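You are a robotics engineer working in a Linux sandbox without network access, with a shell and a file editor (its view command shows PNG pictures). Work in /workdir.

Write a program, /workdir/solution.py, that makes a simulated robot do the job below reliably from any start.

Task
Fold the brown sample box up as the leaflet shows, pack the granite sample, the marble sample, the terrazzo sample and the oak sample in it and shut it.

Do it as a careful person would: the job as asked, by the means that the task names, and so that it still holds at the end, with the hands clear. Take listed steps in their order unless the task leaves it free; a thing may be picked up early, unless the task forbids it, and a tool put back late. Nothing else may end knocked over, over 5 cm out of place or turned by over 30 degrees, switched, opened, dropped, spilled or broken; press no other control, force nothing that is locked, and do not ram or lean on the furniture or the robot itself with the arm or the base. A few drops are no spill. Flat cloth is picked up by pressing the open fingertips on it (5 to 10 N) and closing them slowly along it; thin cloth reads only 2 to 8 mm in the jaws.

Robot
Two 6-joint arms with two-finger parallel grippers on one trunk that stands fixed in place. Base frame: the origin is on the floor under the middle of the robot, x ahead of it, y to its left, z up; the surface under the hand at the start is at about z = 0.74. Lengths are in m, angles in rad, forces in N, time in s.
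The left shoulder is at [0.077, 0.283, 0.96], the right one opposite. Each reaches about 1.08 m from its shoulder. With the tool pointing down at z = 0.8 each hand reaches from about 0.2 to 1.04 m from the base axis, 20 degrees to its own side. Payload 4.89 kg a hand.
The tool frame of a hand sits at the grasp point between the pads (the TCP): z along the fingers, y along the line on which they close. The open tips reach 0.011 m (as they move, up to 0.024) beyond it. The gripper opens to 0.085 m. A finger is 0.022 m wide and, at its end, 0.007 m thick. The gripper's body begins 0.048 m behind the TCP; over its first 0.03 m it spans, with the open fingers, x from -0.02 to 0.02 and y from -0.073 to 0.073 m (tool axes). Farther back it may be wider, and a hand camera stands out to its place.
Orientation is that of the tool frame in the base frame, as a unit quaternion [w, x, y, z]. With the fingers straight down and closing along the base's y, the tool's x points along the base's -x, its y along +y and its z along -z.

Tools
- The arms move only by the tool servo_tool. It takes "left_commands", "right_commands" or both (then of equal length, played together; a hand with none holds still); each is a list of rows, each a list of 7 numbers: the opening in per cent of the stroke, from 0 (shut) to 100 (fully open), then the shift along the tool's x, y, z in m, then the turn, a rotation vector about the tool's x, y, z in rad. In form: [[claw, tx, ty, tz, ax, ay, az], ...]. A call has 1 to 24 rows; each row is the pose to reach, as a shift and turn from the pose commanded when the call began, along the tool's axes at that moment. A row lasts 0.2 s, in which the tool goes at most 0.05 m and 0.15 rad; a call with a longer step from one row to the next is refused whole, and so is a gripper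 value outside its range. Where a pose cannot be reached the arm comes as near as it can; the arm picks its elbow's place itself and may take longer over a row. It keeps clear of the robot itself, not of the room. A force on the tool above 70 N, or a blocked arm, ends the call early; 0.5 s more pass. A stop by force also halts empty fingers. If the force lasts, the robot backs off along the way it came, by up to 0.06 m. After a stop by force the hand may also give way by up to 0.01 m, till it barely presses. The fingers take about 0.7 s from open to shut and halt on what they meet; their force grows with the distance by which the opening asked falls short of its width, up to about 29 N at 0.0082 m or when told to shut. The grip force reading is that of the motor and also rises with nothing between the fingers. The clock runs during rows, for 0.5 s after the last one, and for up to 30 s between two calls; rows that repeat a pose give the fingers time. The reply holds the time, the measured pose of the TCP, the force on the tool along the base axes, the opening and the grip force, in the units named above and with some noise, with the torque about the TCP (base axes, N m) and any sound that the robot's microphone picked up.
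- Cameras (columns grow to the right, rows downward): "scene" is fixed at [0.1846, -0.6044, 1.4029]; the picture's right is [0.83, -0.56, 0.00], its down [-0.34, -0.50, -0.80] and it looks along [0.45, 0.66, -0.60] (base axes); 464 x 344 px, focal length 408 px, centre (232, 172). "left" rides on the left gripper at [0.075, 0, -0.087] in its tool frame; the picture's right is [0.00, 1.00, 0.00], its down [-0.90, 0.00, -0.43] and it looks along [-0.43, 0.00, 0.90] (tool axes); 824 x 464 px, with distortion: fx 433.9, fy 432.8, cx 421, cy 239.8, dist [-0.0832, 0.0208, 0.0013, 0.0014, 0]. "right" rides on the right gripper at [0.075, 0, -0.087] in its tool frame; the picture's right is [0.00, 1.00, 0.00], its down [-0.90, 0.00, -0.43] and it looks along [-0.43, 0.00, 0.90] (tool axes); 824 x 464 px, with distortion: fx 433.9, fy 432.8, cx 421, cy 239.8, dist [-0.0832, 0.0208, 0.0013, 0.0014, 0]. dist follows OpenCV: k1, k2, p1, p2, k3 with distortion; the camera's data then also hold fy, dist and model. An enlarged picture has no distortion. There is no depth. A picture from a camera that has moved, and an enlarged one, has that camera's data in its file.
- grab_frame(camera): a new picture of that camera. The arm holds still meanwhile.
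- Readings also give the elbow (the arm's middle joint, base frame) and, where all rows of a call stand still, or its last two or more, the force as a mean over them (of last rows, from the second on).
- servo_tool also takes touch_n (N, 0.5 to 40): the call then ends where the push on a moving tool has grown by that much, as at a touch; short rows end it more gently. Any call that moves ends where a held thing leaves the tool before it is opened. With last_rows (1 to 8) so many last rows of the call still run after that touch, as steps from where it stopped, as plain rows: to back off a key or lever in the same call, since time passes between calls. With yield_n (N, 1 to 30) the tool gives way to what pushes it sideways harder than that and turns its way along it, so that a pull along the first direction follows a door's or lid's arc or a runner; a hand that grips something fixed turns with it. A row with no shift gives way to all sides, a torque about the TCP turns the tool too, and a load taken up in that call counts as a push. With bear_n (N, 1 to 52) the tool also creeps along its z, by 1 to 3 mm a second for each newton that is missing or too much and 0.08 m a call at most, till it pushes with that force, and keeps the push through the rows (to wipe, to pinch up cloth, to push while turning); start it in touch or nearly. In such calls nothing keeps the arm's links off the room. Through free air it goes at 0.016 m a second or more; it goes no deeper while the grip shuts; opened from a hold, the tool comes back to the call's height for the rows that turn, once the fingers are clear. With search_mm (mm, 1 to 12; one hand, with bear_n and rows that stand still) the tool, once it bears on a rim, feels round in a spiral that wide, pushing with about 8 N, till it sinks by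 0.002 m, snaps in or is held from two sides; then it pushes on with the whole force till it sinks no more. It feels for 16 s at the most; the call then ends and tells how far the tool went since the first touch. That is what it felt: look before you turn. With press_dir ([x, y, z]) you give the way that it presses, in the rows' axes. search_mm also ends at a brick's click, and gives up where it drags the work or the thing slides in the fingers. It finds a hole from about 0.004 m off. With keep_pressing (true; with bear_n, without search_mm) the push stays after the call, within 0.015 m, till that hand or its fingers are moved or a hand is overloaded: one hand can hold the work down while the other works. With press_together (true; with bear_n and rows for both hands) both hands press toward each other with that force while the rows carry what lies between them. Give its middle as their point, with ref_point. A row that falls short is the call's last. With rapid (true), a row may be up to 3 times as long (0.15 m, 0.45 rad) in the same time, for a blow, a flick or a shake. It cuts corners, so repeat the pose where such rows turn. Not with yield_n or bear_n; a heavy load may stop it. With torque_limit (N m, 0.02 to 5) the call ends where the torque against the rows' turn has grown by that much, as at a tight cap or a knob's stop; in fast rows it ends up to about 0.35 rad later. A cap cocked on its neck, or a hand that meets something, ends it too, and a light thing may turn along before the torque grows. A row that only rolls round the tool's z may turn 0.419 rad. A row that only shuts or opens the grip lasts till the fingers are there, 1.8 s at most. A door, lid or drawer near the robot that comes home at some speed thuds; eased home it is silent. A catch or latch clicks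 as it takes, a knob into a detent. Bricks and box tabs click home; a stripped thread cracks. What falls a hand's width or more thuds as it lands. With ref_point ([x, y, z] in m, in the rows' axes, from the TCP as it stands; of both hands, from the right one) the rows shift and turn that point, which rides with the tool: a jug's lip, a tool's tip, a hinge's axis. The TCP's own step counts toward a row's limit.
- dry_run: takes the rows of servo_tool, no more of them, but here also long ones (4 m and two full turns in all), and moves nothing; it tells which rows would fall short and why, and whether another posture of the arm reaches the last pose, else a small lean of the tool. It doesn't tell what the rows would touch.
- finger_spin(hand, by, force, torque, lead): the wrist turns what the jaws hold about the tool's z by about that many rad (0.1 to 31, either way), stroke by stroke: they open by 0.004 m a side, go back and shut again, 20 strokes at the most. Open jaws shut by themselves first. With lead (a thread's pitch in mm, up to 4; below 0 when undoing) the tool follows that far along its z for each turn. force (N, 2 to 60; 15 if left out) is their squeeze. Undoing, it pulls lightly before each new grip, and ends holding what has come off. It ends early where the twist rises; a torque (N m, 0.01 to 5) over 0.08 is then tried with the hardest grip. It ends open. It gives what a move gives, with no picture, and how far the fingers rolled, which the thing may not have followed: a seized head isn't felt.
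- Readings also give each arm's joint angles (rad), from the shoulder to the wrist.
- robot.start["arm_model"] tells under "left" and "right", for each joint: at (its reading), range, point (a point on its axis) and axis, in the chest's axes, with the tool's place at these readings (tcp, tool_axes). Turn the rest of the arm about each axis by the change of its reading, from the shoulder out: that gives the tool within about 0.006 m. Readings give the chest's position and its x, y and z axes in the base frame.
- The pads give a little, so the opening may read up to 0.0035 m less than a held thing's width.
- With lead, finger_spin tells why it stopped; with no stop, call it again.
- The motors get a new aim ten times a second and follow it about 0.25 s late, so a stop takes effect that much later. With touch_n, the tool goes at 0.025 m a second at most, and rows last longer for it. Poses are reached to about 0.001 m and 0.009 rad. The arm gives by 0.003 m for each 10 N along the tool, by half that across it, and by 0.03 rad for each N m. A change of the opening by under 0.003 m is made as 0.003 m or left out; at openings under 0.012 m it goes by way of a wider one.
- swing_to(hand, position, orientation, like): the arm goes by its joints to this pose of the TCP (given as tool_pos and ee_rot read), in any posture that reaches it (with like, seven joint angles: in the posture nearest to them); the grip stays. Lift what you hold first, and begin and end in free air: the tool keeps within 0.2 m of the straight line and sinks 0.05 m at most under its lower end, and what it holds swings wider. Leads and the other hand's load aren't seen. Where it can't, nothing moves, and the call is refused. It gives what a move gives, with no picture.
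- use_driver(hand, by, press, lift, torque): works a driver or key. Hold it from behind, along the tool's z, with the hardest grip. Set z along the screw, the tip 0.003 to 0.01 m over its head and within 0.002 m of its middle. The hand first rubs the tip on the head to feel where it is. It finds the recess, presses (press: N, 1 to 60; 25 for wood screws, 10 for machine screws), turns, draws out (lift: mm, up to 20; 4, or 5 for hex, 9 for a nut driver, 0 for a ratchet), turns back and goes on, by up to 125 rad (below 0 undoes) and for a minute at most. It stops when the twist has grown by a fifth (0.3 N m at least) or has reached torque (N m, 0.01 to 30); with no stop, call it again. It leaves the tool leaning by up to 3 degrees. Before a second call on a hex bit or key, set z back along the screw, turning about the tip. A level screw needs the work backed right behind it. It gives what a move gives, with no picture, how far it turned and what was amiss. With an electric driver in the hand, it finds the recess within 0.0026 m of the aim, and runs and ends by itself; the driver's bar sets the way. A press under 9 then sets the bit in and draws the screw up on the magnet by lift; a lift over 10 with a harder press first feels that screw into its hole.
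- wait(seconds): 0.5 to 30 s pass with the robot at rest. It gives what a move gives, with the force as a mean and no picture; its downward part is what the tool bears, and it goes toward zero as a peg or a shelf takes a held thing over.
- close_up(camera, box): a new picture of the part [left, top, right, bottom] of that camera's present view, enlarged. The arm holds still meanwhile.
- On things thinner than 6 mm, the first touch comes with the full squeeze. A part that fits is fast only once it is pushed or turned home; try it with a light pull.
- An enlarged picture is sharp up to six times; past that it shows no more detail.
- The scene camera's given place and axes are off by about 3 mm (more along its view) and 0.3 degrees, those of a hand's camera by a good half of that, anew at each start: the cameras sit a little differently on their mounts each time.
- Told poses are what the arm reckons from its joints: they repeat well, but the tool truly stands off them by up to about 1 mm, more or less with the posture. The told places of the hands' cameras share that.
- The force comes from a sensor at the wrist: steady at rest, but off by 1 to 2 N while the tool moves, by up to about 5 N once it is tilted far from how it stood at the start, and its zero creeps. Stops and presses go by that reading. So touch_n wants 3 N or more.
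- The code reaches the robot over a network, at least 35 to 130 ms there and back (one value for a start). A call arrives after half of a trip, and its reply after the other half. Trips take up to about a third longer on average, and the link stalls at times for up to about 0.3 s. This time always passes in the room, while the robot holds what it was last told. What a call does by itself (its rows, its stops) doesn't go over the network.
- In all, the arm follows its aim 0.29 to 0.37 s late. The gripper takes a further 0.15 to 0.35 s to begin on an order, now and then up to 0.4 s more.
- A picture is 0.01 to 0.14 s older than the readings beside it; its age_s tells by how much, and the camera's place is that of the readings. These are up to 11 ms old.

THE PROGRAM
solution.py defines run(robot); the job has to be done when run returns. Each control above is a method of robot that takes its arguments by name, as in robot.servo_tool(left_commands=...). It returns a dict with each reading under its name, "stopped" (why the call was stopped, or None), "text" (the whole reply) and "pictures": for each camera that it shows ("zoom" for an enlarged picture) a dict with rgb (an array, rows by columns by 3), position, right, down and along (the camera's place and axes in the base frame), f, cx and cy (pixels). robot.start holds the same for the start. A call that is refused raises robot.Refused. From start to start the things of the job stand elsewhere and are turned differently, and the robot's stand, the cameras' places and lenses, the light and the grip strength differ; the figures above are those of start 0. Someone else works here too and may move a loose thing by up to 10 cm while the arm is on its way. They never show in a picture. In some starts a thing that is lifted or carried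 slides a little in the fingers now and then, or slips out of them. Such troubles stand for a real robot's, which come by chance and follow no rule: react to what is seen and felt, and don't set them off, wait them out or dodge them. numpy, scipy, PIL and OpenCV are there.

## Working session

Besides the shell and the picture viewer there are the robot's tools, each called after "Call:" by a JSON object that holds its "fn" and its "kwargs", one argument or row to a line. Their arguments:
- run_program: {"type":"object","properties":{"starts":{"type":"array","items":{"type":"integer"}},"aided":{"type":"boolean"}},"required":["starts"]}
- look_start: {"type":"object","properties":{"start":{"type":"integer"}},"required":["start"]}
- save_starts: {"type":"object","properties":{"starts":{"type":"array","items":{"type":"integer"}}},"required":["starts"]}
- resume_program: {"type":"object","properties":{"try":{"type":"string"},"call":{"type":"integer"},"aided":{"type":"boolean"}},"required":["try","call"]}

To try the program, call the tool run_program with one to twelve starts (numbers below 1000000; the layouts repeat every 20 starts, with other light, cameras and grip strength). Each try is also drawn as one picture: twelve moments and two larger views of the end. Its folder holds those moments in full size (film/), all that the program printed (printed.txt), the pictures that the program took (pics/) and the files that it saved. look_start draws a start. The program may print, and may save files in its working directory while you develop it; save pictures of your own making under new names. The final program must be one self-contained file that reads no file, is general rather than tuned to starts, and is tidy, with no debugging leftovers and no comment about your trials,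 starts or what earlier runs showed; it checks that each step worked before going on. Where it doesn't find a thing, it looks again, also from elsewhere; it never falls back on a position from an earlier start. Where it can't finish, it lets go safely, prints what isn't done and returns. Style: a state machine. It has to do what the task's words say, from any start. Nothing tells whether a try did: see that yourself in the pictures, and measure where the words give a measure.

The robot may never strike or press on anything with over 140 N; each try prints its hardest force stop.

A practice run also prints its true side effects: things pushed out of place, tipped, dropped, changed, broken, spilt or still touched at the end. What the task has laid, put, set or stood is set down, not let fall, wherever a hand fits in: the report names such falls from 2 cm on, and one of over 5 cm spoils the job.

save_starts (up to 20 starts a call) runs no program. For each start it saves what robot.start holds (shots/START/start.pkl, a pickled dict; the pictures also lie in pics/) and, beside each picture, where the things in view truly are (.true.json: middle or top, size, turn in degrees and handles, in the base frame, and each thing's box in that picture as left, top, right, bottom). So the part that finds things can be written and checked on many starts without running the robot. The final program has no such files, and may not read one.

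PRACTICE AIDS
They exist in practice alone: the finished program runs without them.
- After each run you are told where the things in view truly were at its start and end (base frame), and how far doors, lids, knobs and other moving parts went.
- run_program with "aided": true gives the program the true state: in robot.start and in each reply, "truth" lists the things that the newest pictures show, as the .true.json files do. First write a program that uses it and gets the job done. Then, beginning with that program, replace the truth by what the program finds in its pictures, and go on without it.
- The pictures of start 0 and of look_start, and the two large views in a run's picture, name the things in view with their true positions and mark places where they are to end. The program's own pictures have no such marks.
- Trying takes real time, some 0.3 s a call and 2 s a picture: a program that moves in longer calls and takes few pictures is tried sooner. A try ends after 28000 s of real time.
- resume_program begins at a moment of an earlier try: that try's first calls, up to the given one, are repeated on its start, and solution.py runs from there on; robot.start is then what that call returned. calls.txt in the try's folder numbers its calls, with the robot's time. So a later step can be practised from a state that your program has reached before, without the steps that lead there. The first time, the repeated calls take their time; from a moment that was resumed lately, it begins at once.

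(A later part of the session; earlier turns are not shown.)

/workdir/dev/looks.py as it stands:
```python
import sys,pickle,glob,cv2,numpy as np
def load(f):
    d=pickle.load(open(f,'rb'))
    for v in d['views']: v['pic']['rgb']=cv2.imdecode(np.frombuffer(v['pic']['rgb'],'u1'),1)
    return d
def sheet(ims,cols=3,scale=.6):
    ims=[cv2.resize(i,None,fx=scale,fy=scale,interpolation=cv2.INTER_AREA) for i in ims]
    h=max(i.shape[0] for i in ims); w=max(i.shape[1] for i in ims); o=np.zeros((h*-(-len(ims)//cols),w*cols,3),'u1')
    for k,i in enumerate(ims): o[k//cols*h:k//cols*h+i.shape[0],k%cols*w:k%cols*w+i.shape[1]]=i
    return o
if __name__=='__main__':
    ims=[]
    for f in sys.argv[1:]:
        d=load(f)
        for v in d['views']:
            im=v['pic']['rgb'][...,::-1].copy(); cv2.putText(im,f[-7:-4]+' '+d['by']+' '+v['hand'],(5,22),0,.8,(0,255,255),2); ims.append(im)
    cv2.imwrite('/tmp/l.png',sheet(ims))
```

```bash
cd /workdir; for n in 4 6 8 15; do echo == $n; grep -h "^[a-zQ]\|!\|BAD\|LOST\|RELOC\|spot" runs/035_start$n/log.txt | cut -c1-260; done
```

```text
== 4
  spot survey: g(545 323 69)e(0 -2 3) o(648 -331 106)e(0 -0 1) m(665 159 11)e(0 -0 0) t(472 -413 117)e(1 -1 -0) packed 
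180 t408 bear<roll_front A(-43 -83 17)F(2 -5 3)g9.6 B(57 -86 53)F(-7 7 32) Rs=89 Ls=89 Rfe=90 Lfe=90 Rbe=90 Lbe=88 F=90 T=81 I=100 |-1 0 tilt1 !['heard: click, click']
  see019 look q[96 96] box(545 -75 16.8) e[ 1.  -0.1 -0.2] fr=88(-1) to=84(-9) BAD in=94(+8) BAD
  spot look: t(472 -413 117)e(1 -1 -0) o(648 -331 105)e(0 -0 0) m(665 158 11)e(0 -1 0) g(538 319 -23)e(-7 -6 -89) packed 
  spot look: t(472 -413 117)e(1 -1 -0) m(665 158 11)e(0 -1 0) o(648 -331 105)e(0 -0 0) g(546 322 65)e(1 -3 -1) packed 
  spot look: t(472 -413 117)e(1 -1 -0) m(665 158 11)e(0 -1 0) o(648 -331 105)e(0 -0 0) g(538 320 156)e(-7 -5 90) packed 
  spot look: t(472 -413 117)e(1 -1 -0) m(665 158 11)e(0 -1 0) o(648 -331 105)e(0 -0 0) g(546 323 66)e(1 -2 -0) packed 
  spot look: t(472 -413 117)e(1 -1 -0) m(665 158 11)e(0 -1 0) o(648 -331 105)e(0 -0 0) g(539 319 157)e(-6 -6 -89) packed 
  spot look: t(472 -413 117)e(1 -1 -0) m(665 158 11)e(0 -1 0) o(648 -331 105)e(0 -0 0) g(546 322 66)e(1 -3 -0) packed 
  spot take_sample: t(472 -413 117)e(1 -1 -0) m(665 158 11)e(0 -1 0) o(648 -331 105)e(0 -0 0) g(546 324 66)e(1 -1 -0) packed 
  spot take_sample: t(472 -413 117)e(1 -1 -0) o(648 -331 105)e(0 0 0) m(667 159 11)e(2 -0 0) packed g
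  spot take_sample: o(648 -331 105)e(0 0 0) t(471 -413 117)e(0 -1 -0) packed gm
  spot take_sample: o(648 -331 105)e(0 -0 0) packed gmt
342 t777 travel<look A(120 -36 181)F(-0 -0 -1) B(-119 -38 174)F(0 -1 -0) Rs=90 Ls=90 Rfe=90 Lfe=90 T=93 Lid=54 Fl=62 Rw=87 Lw=88 |-1 -1 !['left hand out of reach, approached as far as the arm can: row 1 (row 1: the arm would meet the other arm; short by 0.004 
348 t788 travel<tuck_flap A(154 9 66)F(0 1 -1) B(-13 -81 55)F(-16 4 51) Rs=90 Rfe=90 Lfe=90 F=89 T=95 I=85 Lid=89 Fl=-20 Rw=88 Lw=88 |6 -1 !['the right wrist leant on something, up to 4 N']
349 t789 approach<tuck_flap A(155 9 64)F(1 0 -2) B(-10 -82 56)F(3 -2 6) Rs=90 Rfe=90 Lfe=90 F=90 T=95 I=85 Lid=90 Fl=-14 Rw=88 Lw=88 |9 -3 !['the right wrist leant on something, up to 5 N']
tuck_flap: the left hand met something in its way
  see043 look q[96 96] box(561 -80 16.8) e[ 0.8 -1.1 -0. ] ba=89(-0) li=88(-1) fl=8(+8) BAD
QUIT
== 6
  spot survey: o(590 -307 62)e(0 1 0) g(683 485 -28)e(-0 -2 -1) m(770 336 -15)e(-0 -0 0) t(868 -320 -26)e(1 0 -0) packed 
174 t395 roll_front A(-45 -73 43)F(-4 -1 10)g30.7 B(1 36 9)F(-1 2 4) Rs=82 Ls=82 Rfe=90 Lfe=90 Rbe=89 Lbe=89 F=90 T=13 I=107 |-1 1 !['stopped in row 3 (left hand): the held thing left the tool; the commanded pose is now the measured one']
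177 t401 roll_front A(-45 -79 15)F(0 1 4)g18.0 B(1 35 8)F(-0 0 3) Rs=87 Ls=87 Rfe=90 Lfe=90 Rbe=89 Lbe=89 F=90 T=43 I=122 |-1 1 !['stopped in row 4 (left hand): the held thing left the tool; the commanded pose is now the measured one']
189 t421 bear<roll_front A(-45 -83 15)F(1 -4 0)g9.6 B(57 -87 54)F(-0 7 33) Rs=89 Ls=89 Rfe=90 Lfe=90 Rbe=89 Lbe=89 F=90 T=80 I=100 |-0 0 tilt1 !['heard: click, click']
  see019 look q[96 88] box(570 185 -38.1) e[ 0.8 -0.7 -0.1] fr=91(+1) to=84(-9) BAD in=94(+8) BAD
fold_flap: the left hand met something in its way
  spot take_sample: o(590 -307 62)e(0 1 0) t(868 -320 -26)e(1 0 -0) m(770 337 -15)e(0 1 -0) g(683 487 -27)e(-0 -0 -0) packed 
  spot take_sample: o(590 -307 62)e(0 1 0) t(868 -320 -26)e(1 0 -0) m(770 336 -15)e(0 -0 0) packed g
  spot take_sample: o(590 -307 62)e(0 1 0) t(867 -321 -26)e(-0 -1 0) packed gm
  spot take_sample: o(590 -308 62)e(0 -0 0) packed gmt
== 8
  spot survey: g(470 399 99)e(1 -0 -2) m(626 309 115)e(0 -0 0) o(680 -446 89)e(1 0 -0) t(513 -380 112)e(1 -1 -1) packed 
180 t398 bear<roll_front A(-44 -83 16)F(2 0 2)g9.6 B(57 -85 54)F(-3 1 27) Rs=89 Ls=89 Rfe=90 Lfe=90 Rbe=89 Lbe=89 F=90 T=80 I=100 |-0 0 !['heard: click, click']
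  see019 look q[96 96] box(558 42 29.7) e[-0.1 -0.1 -0.3] fr=89(+0) to=84(-8) BAD in=94(+8) BAD
  spot look: o(680 -446 89)e(1 0 -0) t(513 -380 112)e(1 -1 -1) m(627 309 116)e(1 -0 1) g(467 391 9)e(-2 -8 88) o(475 78 120)e(-204 524 31) packed 
  spot look: o(680 -446 89)e(1 0 -0) t(513 -380 112)e(1 -1 -1) m(627 309 116)e(1 0 1) g(472 398 99)e(3 -1 -2) o(476 79 120)e(-203 525 31) packed 
  spot take_sample: o(680 -446 89)e(1 0 -0) t(513 -380 112)e(1 -1 -1) g(472 398 100)e(3 -1 -1) m(627 309 116)e(1 0 1) o(474 80 120)e(-205 526 31) packed 
pack: the sample is not between the fingers
  spot look: o(680 -446 89)e(1 0 -0) t(513 -380 112)e(1 -1 -1) g(472 398 100)e(3 -1 -1) m(627 309 116)e(1 0 1) o(480 70 121)e(-199 516 32) packed 
  spot take_sample: o(680 -446 89)e(1 0 -0) t(513 -380 112)e(1 -1 -1) g(472 398 100)e(3 -1 -1) m(627 309 116)e(1 0 1) o(480 70 121)e(-199 516 32) packed 
pack: the sample is not between the fingers
  spot look: o(680 -446 89)e(1 0 -0) t(513 -380 112)e(1 -1 -1) g(472 398 100)e(3 -1 -1) m(627 309 116)e(1 -0 1) o(486 59 121)e(-193 505 32) packed 
  spot take_sample: o(680 -446 89)e(1 0 -0) t(513 -380 112)e(1 -1 -1) g(472 398 100)e(3 -1 -1) m(627 309 116)e(1 -0 1) o(486 59 121)e(-193 505 32) packed 
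pack: the sample is not between the fingers
QUIT
== 15
  spot survey: g(643 414 -3)e(-0 -2 -0) t(837 -179 138)e(1 -0 1) m(773 368 30)e(-2 -3 1) o(755 -315 51)e(1 0 -0) packed 
169 t396 roll_front A(-45 -79 18)F(1 1 0)g18.0 B(1 35 8)F(-2 1 5) Rs=87 Ls=87 Rfe=90 Lfe=90 Rbe=89 Lbe=88 F=90 T=44 I=120 |-0 0 !['stopped in row 4 (right hand): the held thing left the tool; the commanded pose is now the measured one']
181 t416 bear<roll_front A(-45 -84 14)F(1 -2 8)g9.7 B(57 -85 53)F(-6 3 30) Rs=89 Ls=89 Rfe=90 Lfe=90 Rbe=89 Lbe=88 F=90 T=82 I=99 |1 -1 !['heard: click, click']
  see019 look q[95 97] box(669 15 6.1) e[ 0.4 -0.6  0.1] fr=89(-1) to=84(-9) BAD in=94(+8) BAD
  spot take_sample: o(754 -315 52)e(0 0 1) t(837 -180 137)e(1 -1 -0) g(642 416 -2)e(-1 -0 1) m(774 371 30)e(-1 -0 1) packed 
  spot take_sample: o(754 -315 52)e(-0 0 1) t(837 -180 137)e(1 -1 0) m(774 369 30)e(-1 -2 1) packed g
  spot take_sample: t(836 -179 137)e(0 0 0) o(755 -314 51)e(1 1 0) packed gm
  spot take_sample: o(754 -314 51)e(0 1 0) packed gmt
```

```bash
cd /workdir && grep -A22 "^33[5] " runs/035_start4/log.txt | cut -c1-420; echo; grep -B8 -A8 "^fold_flap" runs/035_start6/log.txt | cut -c1-250
```

```text
259 t594 set_gap<unpinch A(-92 -47 30)F(1 -1 -4)g43.9 Rs=90 Rfe=90 Lfe=90 Rbe=89 F=89 T=94 I=86 B=39 Rw=62 |-1 0
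260 t596 unpinch<fold_wings A(-93 -47 79)F(0 -1 -4)g43.9 Rs=90 Ls=90 Rfe=90 Lfe=90 Rbe=89 F=89 T=94 I=86 Rw=62 |-1 0
261 t600 travel<look Rfe=90 Rbe=89 F=89 T=94 I=86 B=39 Lid=22 Rw=62 Lw=62 |-1 0
  see026 look q[94 96] box(576 185 -37.1) e[ 1.3 -1.5 -0. ] ba=35(-4) li=26(+4) wiF=60(-2) wiN=62(+0)
264 t604 travel<look Rfe=90 Rbe=89 F=89 T=94 I=86 B=39 Lid=22 Rw=62 Lw=62 |-1 1
  see027 look q[94 97] box(576 185 -37.1) e[ 1.8 -1.4 -0. ] ba=36(-3) li=25(+2) fl=3(+2)
267 t610 travel<pinch A(-92 -45 77)F(0 -1 -4)g43.9 Rs=90 Ls=90 Rfe=90 Lfe=90 Rbe=89 F=89 T=94 I=86 B=39 |-2 1
268 t614 approach<pinch A(-92 -45 29)F(1 -1 -4)g43.9 Rs=90 Ls=90 Rfe=90 Lfe=90 Rbe=89 F=89 T=94 I=86 B=39 |-2 1
fold_flap: the left hand met something in its way
269 t614 ease_off<back_off A(-92 -45 29)F(1 -1 -4)g43.9 Rs=90 Ls=90 Rfe=90 Lfe=90 Rbe=89 F=89 T=94 I=86 B=39 |-2 1
270 t616 set_gap<back_off A(-92 -45 29)F(1 -1 -3)g78.8 Rs=90 Ls=90 Rfe=90 Lfe=90 Rbe=89 F=89 T=94 I=86 B=39 |-2 1
271 t618 back_off<back_off A(-93 -84 74)F(0 -1 -4)g79.2 Rs=90 Ls=90 Rfe=90 Lfe=90 Rbe=89 F=89 T=94 I=86 Rw=62 |-2 1
272 t619 ease_off<back_off A(-93 -84 74)F(1 -1 -4)g79.2 Rs=90 Ls=90 Rfe=90 Lfe=90 Rbe=89 F=89 T=94 I=86 Rw=62 |-2 1
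273 t621 set_gap<back_off A(-93 -84 74)F(0 -1 -4)g79.2 Rs=90 Ls=90 Rfe=90 Lfe=90 Rbe=89 F=89 T=94 I=86 Rw=62 |-2 1
274 t625 travel<look Rfe=90 Rbe=89 F=89 T=94 I=86 B=39 Lid=22 Rw=62 Lw=62 |-2 1
  see028 look q[93 95] box(576 185 -37.2) e[ 1.8 -1.4 -0.1] ba=36(-3) li=25(+2) fl=3(+2)
277 t632 travel<pinch A(-92 -45 79)F(1 -1 -3)g43.9 Rs=90 Ls=90 Rfe=90 Lfe=90 Rbe=89 F=89 T=94 I=86 Rw=62 |-2 1
```

```bash
cd /workdir && python3 dev/looks.py runs/035_start8/look03[0-9].pkl; ls runs/035_start8/ | tail -8
```

```text
look032.pkl
look033.pkl
look034.pkl
look035.pkl
look036.pkl
pics
printed.txt
solution.py
```

```bash
cd /workdir && grep -A22 "^336 " runs/035_start4/log.txt | cut -c1-520; echo; grep -n "" runs/035_start6/calls.txt | sed -n 266,270p | cut -c1-300
```

```text
336 t761 travel<tuck_wings Rs=90 Ls=90 Rbe=90 Lbe=88 B=38 Lid=22 Fl=62 Rw=62 Lw=62 |-2 0
337 t763 tuck_wings A(128 163 140)F(-0 1 2) B(-129 158 143)F(-0 -0 2) Rs=90 Ls=90 Rbe=90 Lbe=88 B=38 Lid=22 Fl=62 Rw=62 Lw=62 |-2 0
338 t765 tuck_wings A(95 160 142)F(5 -0 -0) B(-95 158 143)F(-3 -1 0) Rs=90 Ls=90 Rfe=90 Rbe=90 Lbe=88 B=38 Lid=21 Fl=62 Rw=96 Lw=99 |-2 0
339 t771 tuck_wings A(95 -8 125)F(3 1 -1) B(-94 -9 126)F(-3 0 0) Rs=90 Ls=90 Rfe=90 Lfe=90 Lbe=90 T=93 Lid=35 Fl=62 Rw=95 Lw=99 |-1 0
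340 t773 tuck_wings A(95 -35 84)F(3 1 -1) B(-95 -37 86)F(-1 -1 0) Rs=90 Ls=90 Rfe=90 Lfe=90 T=93 I=86 Lid=54 Fl=62 Rw=95 Lw=98 |-1 -1
341 t776 tuck_wings A(120 -36 145)F(1 -0 -2) B(-119 -37 146)F(1 -0 -1) Rs=90 Ls=90 Rfe=90 Lfe=90 T=93 Lid=54 Fl=62 Rw=87 Lw=88 |-1 -1
342 t777 travel<look A(120 -36 181)F(-0 -0 -1) B(-119 -38 174)F(0 -1 -0) Rs=90 Ls=90 Rfe=90 Lfe=90 T=93 Lid=54 Fl=62 Rw=87 Lw=88 |-1 -1 !['left hand out of reach, approached as far as the arm can: row 1 (row 1: the arm would meet the other arm; short by 0.004 m and 0.0 rad)']
  see041 look q[95 94] box(551 -79 16.2) e[0.8 0.1 0.2] ba=92 li=54(-1)
345 t781 travel<look A(120 -35 181)F(0 -0 -1)g85.2 B(-119 -37 174)F(0 -1 0)g85.2 Rs=90 Ls=90 Rfe=90 Lfe=90 T=93 Lid=54 Fl=62 Rw=87 Lw=88 |-1 -0
  see042 look q[88 94] box(551 -78 16.2) e[0.9 0.3 0.2] ba=91 li=54(-1) fl=61(-1)
348 t788 travel<tuck_flap A(154 9 66)F(0 1 -1) B(-13 -81 55)F(-16 4 51) Rs=90 Rfe=90 Lfe=90 F=89 T=95 I=85 Lid=89 Fl=-20 Rw=88 Lw=88 |6 -1 !['the right wrist leant on something, up to 4 N']
349 t789 approach<tuck_flap A(155 9 64)F(1 0 -2) B(-10 -82 56)F(3 -2 6) Rs=90 Rfe=90 Lfe=90 F=90 T=95 I=85 Lid=90 Fl=-14 Rw=88 Lw=88 |9 -3 !['the right wrist leant on something, up to 5 N']
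tuck_flap: the left hand met something in its way
350 t790 ease_off<back_off A(155 9 64)F(1 0 -2) B(-11 -82 56)F(4 -1 6) Rs=90 Rfe=90 Lfe=90 F=90 T=95 I=85 Lid=90 Fl=-12 Rw=88 Lw=88 |9 -3
351 t791 back_off<back_off A(155 9 64)F(1 0 -3) B(-32 -65 108)F(1 -0 0) Rs=90 Rfe=90 Lfe=90 F=89 T=94 I=86 Lid=90 Rw=88 Lw=88 |9 -3
352 t793 ease_off<back_off A(154 10 65)F(1 0 -2) B(-32 -65 108)F(1 -1 1) Rs=90 Rfe=90 Lfe=90 F=89 T=94 I=86 Lid=90 Rw=88 Lw=88 |9 -3
353 t795 back_off<back_off A(162 -49 80)F(0 -0 -2) B(-32 -65 108)F(1 -1 1) Rs=90 Rfe=90 Lfe=90 F=89 T=94 I=86 Lid=90 Rw=88 Lw=88 |9 -3
354 t799 travel<look Lfe=90 Rbe=90 Lbe=90 F=89 T=94 I=86 B=90 Lid=90 Lw=88 |9 -3
  see043 look q[96 96] box(561 -80 16.8) e[ 0.8 -1.1 -0. ] ba=89(-0) li=88(-1) fl=8(+8) BAD
357 t805 travel<tuck_flap A(-1 -66 220)F(-0 0 -1) B(-2 55 98)F(0 0 1) Rs=90 Ls=90 Rbe=90 Lbe=90 T=94 I=86 B=90 Lid=90 Rw=88 Lw=88 |-1 1
358 t807 approach<tuck_flap A(-1 -66 220)F(-1 0 -1) B(-2 54 59)F(0 -0 1) Rs=90 Ls=90 Rbe=90 Lbe=90 T=94 I=86 B=90 Lid=90 Rw=88 Lw=88 |-1 1
359 t810 tuck_flap A(-1 -66 220)F(-1 0 -0) B(-0 56 63)F(0 0 -0) Rs=90 Ls=90 Rbe=90 Lbe=90 T=94 I=86 B=90 Lid=90 Rw=88 Lw=88 |-1 1
360 t812 tuck_flap A(-1 -66 220)F(-1 -0 -1) B(0 119 77)F(0 -0 -0) Rs=90 Ls=90 Rbe=90 Lbe=90 T=94 B=90 Lid=90 Rw=88 Lw=88 |-1 1

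266:266 604.3 s grab_frame
267:267 610.4 s servo_tool
268:268 613.5 s servo_tool
269:269 614.4 s servo_tool
270:270 616.3 s servo_tool
```

View /tmp/l.png

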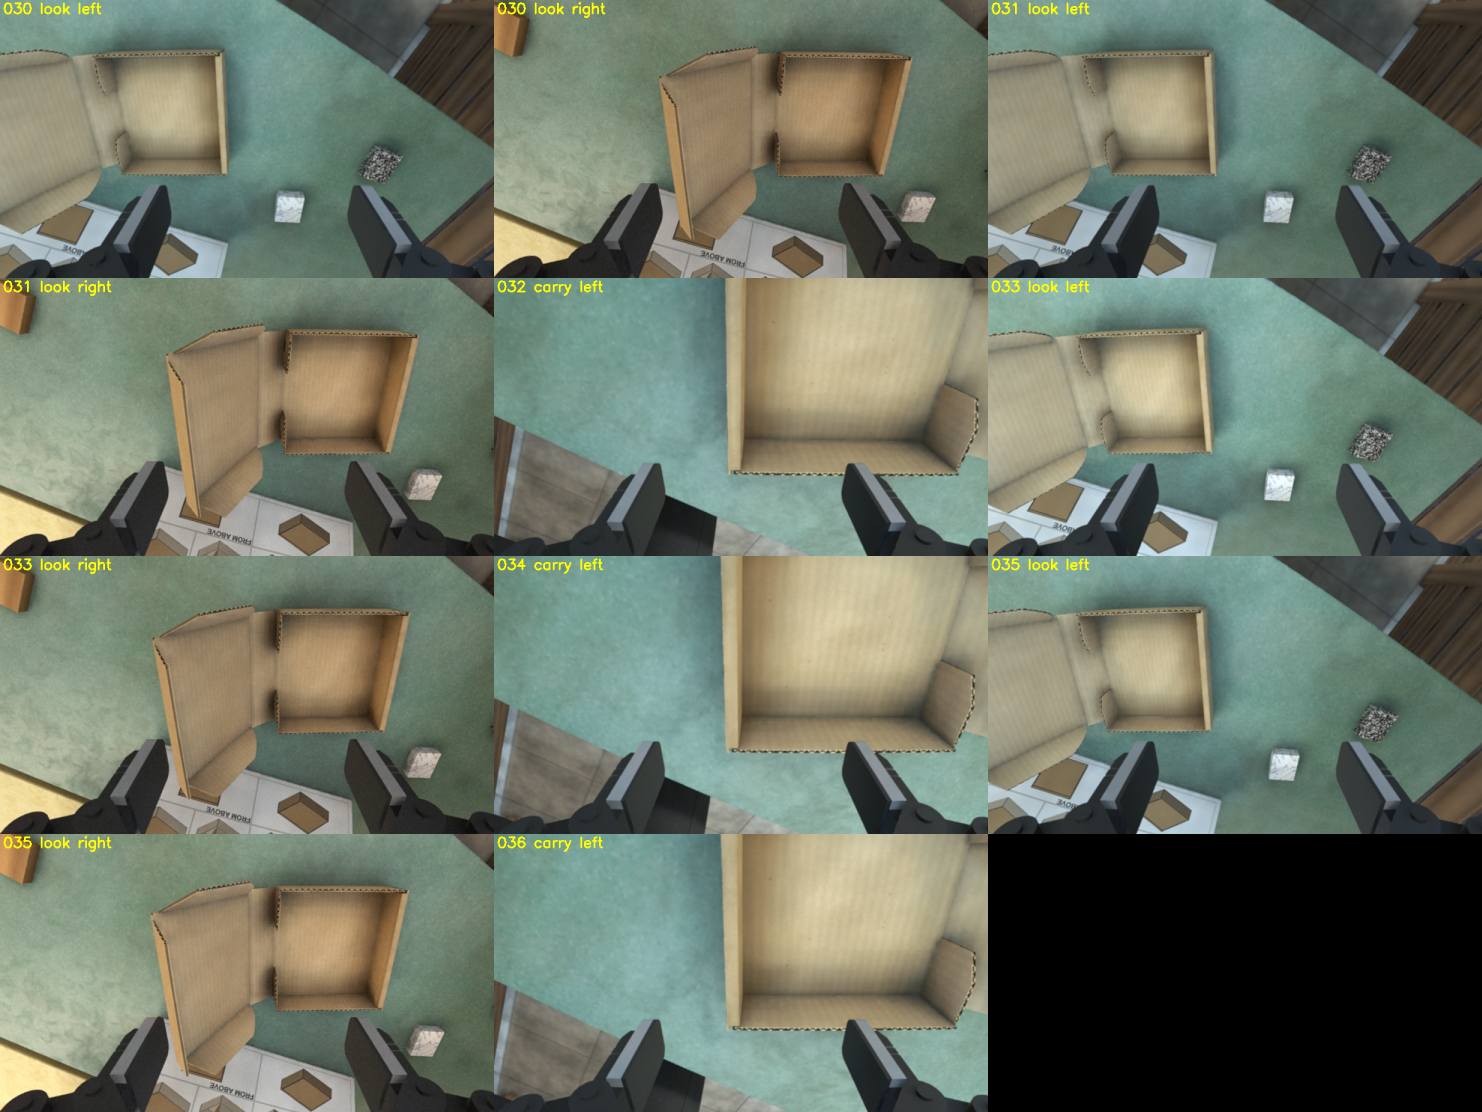

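```bash
cd /workdir && cat dev/mock2.py; cat dev/ed.py
```

```text
"""run the whole Job against an ideal robot for many layouts; report clearances by state"""
import sys,os,builtins,inspect,time; sys.path.insert(0,'/workdir/dev'); os.chdir('/tmp')
import kin,pickle
from multiprocessing import Pool
exec(''.join(open('/workdir/src/'+f).read() for f in('a_base.py','c_robot.py','d_job.py','e_job.py','z_aid.py')))
OUT=[]
def print(*a): OUT.append(' '.join(map(str,a)))
STATES=[n for n in dir(Job) if n.startswith(('survey','raise_','make_','fold_ears','fold_wings','fold_flap','roll_','pack','tuck_','press_'))]
class M(kin.Mock):
    def __init__(s,n):
        s.job=None; super().__init__(n); st=pickle.load(open('/workdir/shots/%d/start.pkl'%n,'rb')); s.start.update({k:st[k] for k in('arm_model','chest position')})
    def reply(s):
        r=super().reply(); r['text']='click'
        for h,a in s.arm.items(): r[h+'_joint angles']=np.insert(a.q,2,0)
        return r
    def servo_tool(s,**kw):
        fs=[x.function for x in inspect.stack(0)]; s.tag=[f for f in fs if f in STATES][0]; s.free='travel' in fs
        for h in s.arm:
            r=np.array(kw.get(h+'_commands',[[0]*7]))
            assert len(r)<=24
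            q=Rotation.from_rotvec(np.vstack([[0,0,0],r[:,4:]])); assert (q[:-1].inv()*q[1:]).magnitude().max()<=.15 and np.linalg.norm(np.diff(np.vstack([[0,0,0],r[:,1:4]]),axis=0),axis=1).max()<=.05
        if s.free: s.tree=cKDTree(box_points(s.job.box,s.job.folds)/1000); s.moving=[h for h in s.arm if h+'_commands' in kw]
        return super().servo_tool(**kw)
    def check(s):
        super().check()
        if s.free:
            for h in s.moving:
                S,n=s.arm[h].spheres(s.gap[h]); d=s.tree.query(S[:,:3])[0]-S[:,3]
                if s.arm[h].last[0][2]>.74+.12: s.rec('box',d.min()*1000,h[0]+n[d.argmin()])
kin.LIM.update(box=8,samp=4,leaf=6,arms=15,lim=4)
Hand.bear=lambda s,*a,**k: True
Hand.force=property(lambda s: (s.rig.job.box.axes@vec(20*np.sign(s.rig.job.box.where(s.aim)[0]),-20,20)))
Hand.gap=property(lambda s: s.rig.robot.r.gap[s.name] or (3 if inspect.stack(0)[1].function in('pinch','grip_card') else 9 if inspect.stack(0)[1].function=='roll_front' else (inspect.stack(0)[1].frame.f_locals.get('width',0) if inspect.stack(0)[1].function=='pack' else 0)))
def upd(s,panels):
    if s.box is None: s.box=true_place(s.seen)
    if not s.samples and not s.inside:
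        for n in('granite','marble','terrazzo','oak'):
            t=s.seen[n+' sample']; s.samples[n]=Place(t['centre'][0]*1000,t['centre'][1]*1000,t['yaw'])
TrueSight.update=upd
_p=TrueSight.packed
def packed(s,name): _p(s,name); del s.spy.r.T[name+' sample']
TrueSight.packed=packed
_best=best
def best(options,f,enough=6):
    o=_best(options,f,enough); fn=inspect.stack(0)[1].function
    sh=lambda x: [sh(y) for y in x] if isinstance(x,tuple) else getattr(x,'name',x)
    if VERB or o[1]<enough: print(fn,sh(o[0]),round(o[1]))
    return o
_pc=Job.plan_carry
def pc(s,name,slot):
    t=time.time(); o=_pc(s,name,slot)
    if VERB or o is None: print('carry',name,slot[0][:2],o and (o[0],o[1].name,o[2],o[3],[d[0] for d in o[4][:1]]),'%.1fs'%(time.time()-t))
    return o
Job.plan_carry=pc
VERB='-v' in sys.argv
def one(n):
    OUT.clear(); m=M(n); spy=Spy(m); job=Job(spy); m.job=job; job.rig.job=job
    try: job.run()
    except Exception as e:
        import traceback; print(traceback.format_exc()[-400:])
    m.arm=m.job=m.tree=m.start=None; m.out=list(OUT); return m
if __name__=='__main__':
    ns=[int(a) for a in sys.argv[1:] if a.isdigit()] or range(20)
    with Pool(2) as p: ms=p.map(one,ns,1)
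    kin.report(ms); builtins.print('t',ms[0].t)
    for m in ms:
        if m.out: builtins.print(m.n,'; '.join(dict.fromkeys(m.out))[:1500])
def edit(p,*pairs):
    p='/workdir/src/'+p; s=open(p).read()
    for a,b in pairs:
        if isinstance(a,tuple):
            i=s.index(a[0]); j=s.index(a[1],i) if a[1] else len(s); s=s[:i]+b+s[j:]
        else:
            assert a in s,a
            s=s.replace(a,b)
    open(p,'w').write(s)
```

```bash
cd /workdir && cat dev/kin.py
```

```text
"""offline arm model: IK, joint limits, clearances (arm-arm, table, leaflet, samples)"""
import numpy as np, pickle, json, glob
from scipy.spatial.transform import Rotation as Rot
from scipy.spatial.distance import cdist
J=[0,1,3,4,5,6]
def rod(a,t):
    K=np.array([[0,-a[2],a[1]],[a[2],0,-a[0]],[-a[1],a[0],0]]); return np.eye(3)+np.sin(t)*K+(1-np.cos(t))*K@K
def seg(a,b,r,n): return [(*(a+(b-a)*t),r) for t in np.linspace(0,1,n)]
def hand_spheres(gap):
    g=gap/2; tz=np.interp(gap,[0,20,43,60,75,85],[24,24,22,19,15,11.5]); o=[]; n=[]
    for s in(1,-1):
        for x in(-7.5,7.5):
            for d in(3.5,12,22,32): o.append((x,s*(g+3.5),tz-d,3.5)); n.append('pad')
        for x in(-7,7):
            for d,y in((13,6),(25,11),(37,17),(48,23)): o.append((x,s*(g+y),tz-d,7.5)); n.append('fol')
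        for x in(-10,10):
            for t in(.33,.66,1): o.append((x,s*((g+22)*(1-t)+(52+g*.27)*t),(tz-48)*(1-t)-66*t,10)); n.append('knu')
    for x,y,z,r in((0,0,-68,20),(0,22,-70,20),(0,-22,-70,20),(0,0,-92,39),(0,0,-120,39)): o.append((x,y,z,r)); n.append('base')
    for y in(-12,12):
        o.append((82,y,-97,20)); n.append('cam'); o.append((55,y,-110,12)); n.append('cam'); o.append((-38,y,-95,14)); n.append('box')
    return np.array(o,float)/1000,n
class Arm:
    def __init__(s,m):
        s.at=np.array(m['at'])[J]; s.rng=np.array(m['range'])[J]; s.p=np.array(m['point'])[J]+[0,0,.96]
        s.a=np.array(m['axis'],float)[J]; s.a/=np.linalg.norm(s.a,axis=1)[:,None]
        s.tcp=np.array(m['tcp'])+[0,0,.96]; s.R=Rot.from_matrix(np.array(m['tool_axes']).T).as_matrix(); s.q=s.at.copy()
        p,a=s.p,s.a; inw=(p[4]-p[3]); inw/=np.linalg.norm(inw); tz=s.R[:,2]; w3=s.tcp-tz*.242; fw=(w3-p[4])/np.linalg.norm(w3-p[4])
        el=p[2]+inw*.131
        s.links=[(1,seg(p[1],el,.06,8),'upper'),(2,seg(p[2],p[3],.045,9)+seg(p[2],el,.058,3)+seg(p[3]-inw*.02,p[3]+inw*.05,.042,3),'fore'),
                 (3,seg(p[4]-fw*.025,p[4]+fw*.05,.042,4)+seg(p[4],p[4]-inw*.06,.04,2),'w2'),(4,seg(w3-tz*.025,w3+tz*.09,.042,6),'w3')]
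    def fk(s,q):
        R=np.eye(3); t=np.zeros(3); T=[]; ax=[]; pt=[]
        for i in range(6):
            ax.append(R@s.a[i]); pt.append(R@s.p[i]+t)
            r=rod(s.a[i],q[i]-s.at[i]); t=t+R@(s.p[i]-r@s.p[i]); R=R@r; T.append((R,t))
        return R@s.tcp+t,R@s.R,T,np.array(ax),np.array(pt)
    def ik(s,p,R):
        for it in range(25):
            P,Q,T,ax,pt=s.fk(s.q); D=R@Q.T; e=np.r_[p-P,.3*Rot.from_matrix(D).as_rotvec()]
            if np.abs(e).max()<3e-4: break
            Jm=np.r_[np.cross(ax,P-pt).T,.3*ax.T]
            s.q=np.clip(s.q+np.clip(np.linalg.solve(Jm.T@Jm+1e-5*np.eye(6),Jm.T@e),-.3,.3),s.rng[:,0],s.rng[:,1])
        s.last=(P,Q,T); s.sv=np.linalg.svd(np.r_[np.cross(ax,P-pt).T,.3*ax.T])[1][-1]; return np.abs(e).max()*1000
    def spheres(s,gap):
        P,Q,T=s.last; o=[]; n=[]
        for i,sp,name in s.links:
            sp=np.array(sp); o.append(np.c_[sp[:,:3]@T[i][0].T+T[i][1],sp[:,3]]); n+=[name]*len(sp)
        h,hn=hand_spheres(gap); o.append(np.c_[h[:,:3]@Q.T+P,h[:,3]])
        return np.vstack(o),n+hn
def truth(n):
    T={}
    for f in sorted(glob.glob('/workdir/shots/%d/pics/*.true.json'%n)):
        d=json.load(open(f))
        for t in (d if isinstance(d,list) else d['things']): T[t['name']]=t
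    return T
def boxdist(S,t):
    th=np.radians(t.get('yaw',0)); R=rod([0,0,1],th); d=np.abs((S[:,:3]-t['centre'])@R)-np.array(t['size'])/2
    return np.linalg.norm(np.maximum(d,0),axis=1)+np.minimum(d.max(1),0)-S[:,3]
LEAF={0:(.268,.812,-.168,.828),1:(.14,.748,-.26,.852),2:(.12,.92,-.308,.968),3:(.22,.84,-.24,.852),4:(.2,.72,-.252,.78),5:(.268,.972,-.16,.94),6:(.28,.892,-.14,.828),7:(.12,.892,-.32,.9),8:(.24,.78,-.172,.84),9:(.28,.772,-.148,.772),10:(.42,.744,-.04,.672),11:(.188,.896,-.248,.904),12:(.24,.924,-.2,.916),13:(.08,.712,-.34,.736),14:(.08,.892,-.332,.856),15:(.32,.856,-.12,.936),16:(.18,.784,-.24,.744),17:(.06,.868,-.372,.948),18:(.3,.884,-.14,.884),19:(.22,.816,-.188,.764)}
def leafdist(S,n):
    y0,x0,y1,x1=LEAF[n]; a=np.array([x0,y0,.74]); b=np.array([x1,y1,.74]); L=np.linalg.norm(b-a); e=(b-a)/L
    f=np.cross([0,0,1],e); f*=np.sign(f[0]); up=f*.55+np.array([0,0,.835]); d=S[:,:3]-a
    return np.linalg.norm(d-np.clip(d@e,0,L)[:,None]*e-np.clip(d@up,0,.317)[:,None]*up,axis=1)-S[:,3]
class Mock:
    Refused=RuntimeError
    def __init__(s,n):
        st=pickle.load(open('/workdir/shots/%d/start.pkl'%n,'rb')); s.n=n; s.T=truth(n); s.tag=''; s.worst={}; s.t=0
        s.arm={h:Arm(st['arm_model'][h]) for h in('left','right')}; s.gap={h:85 for h in s.arm}
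        s.cmd={h:(a.tcp.copy(),a.R.copy()) for h,a in s.arm.items()}
        for h,a in s.arm.items(): a.ik(*s.cmd[h])
        s.start=s.reply()
    def reply(s):
        r={'stopped':None,'text':'','t':s.t,'truth':list(s.T.values()),'pictures':{'scene':None,'left':None,'right':None}}
        for h,(p,R) in s.cmd.items():
            q=Rot.from_matrix(R).as_quat(); r.update({h+'_tool_pos':p,h+'_ee_rot':q[[3,0,1,2]],h+'_contact_force':np.zeros(3),h+'_finger_gap':s.gap[h]/1000})
        return r
    def rec(s,kind,val,what):
        k=(s.tag,kind)
        if k not in s.worst or val<s.worst[k][0]: s.worst[k]=(val,what)
    def servo_tool(s,**kw):
        rows={h:kw[h+'_commands'] for h in s.arm if h+'_commands' in kw}; c0=dict(s.cmd)
        for i in range(len(next(iter(rows.values())))):
            s.t+=.2; moved=False
            for h,r in rows.items():
                r=r[i]; p0,R0=c0[h]; new=(p0+R0@r[1:4],R0@Rot.from_rotvec(r[4:7]).as_matrix()); s.gap[h]=r[0]*.85
                moved|=np.abs(new[0]-s.cmd[h][0]).max()>1e-5 or np.abs(new[1]-s.cmd[h][1]).max()>1e-4
                s.cmd[h]=new; a=s.arm[h]; e=a.ik(*new); m=np.minimum(a.q-a.rng[:,0],a.rng[:,1]-a.q)
                s.rec('lim',np.degrees(m.min()) if e<1 else -e,h[0]+'q%d'%(m.argmin()+1)); s.rec('sv',a.sv*1000,h[0])
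            if moved: s.check()
        s.t+=.6; return s.reply()
    def check(s):
        (L,ln),(R,rn)=[s.arm[h].spheres(s.gap[h]) for h in('left','right')]
        D=cdist(L[:,:3],R[:,:3])-L[:,3:]-R[:,3]; i,j=np.unravel_index(D.argmin(),D.shape); s.rec('arms',D[i,j]*1000,'l'+ln[i]+'-r'+rn[j])
        for S,n,h in((L,ln,'l'),(R,rn,'r')):
            z=S[:,2]-S[:,3]-.74+np.array([x in('pad','fol') for x in n]); s.rec('table',z.min()*1000,h+n[z.argmin()])
            d=leafdist(S,s.n); s.rec('leaf',d.min()*1000,h+n[d.argmin()])
            for name,t in s.T.items():
                if name.endswith('sample'):
                    if 'size' not in t or len(t['size'])<3: continue
                    d=boxdist(S,t); s.rec('leaf' if 'leaflet' in name else 'samp',d.min()*1000,h+n[d.argmin()]+'-'+name[:4])
    def wait(s,seconds): s.t+=seconds; return s.reply()
    def grab_frame(s,camera): return s.reply()
LIM={'lim':8,'sv':35,'arms':25,'table':15,'leaf':25,'samp':12}
def report(ms,lim=LIM):
    keys=list(dict.fromkeys(k for m in ms for k in m.worst))
    for k in keys:
        v=sorted((m.worst[k][0],m.n,m.worst[k][1]) for m in ms if k in m.worst)
        bad=[x for x in v if x[0]<lim[k[1]]]
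        if bad: print('%-10s %-5s'%k,' '.join('%d:%.0f(%s)'%(n,x,w) for x,n,w in bad[:5]),'+%d'%(len(bad)-5) if len(bad)>5 else '')
```

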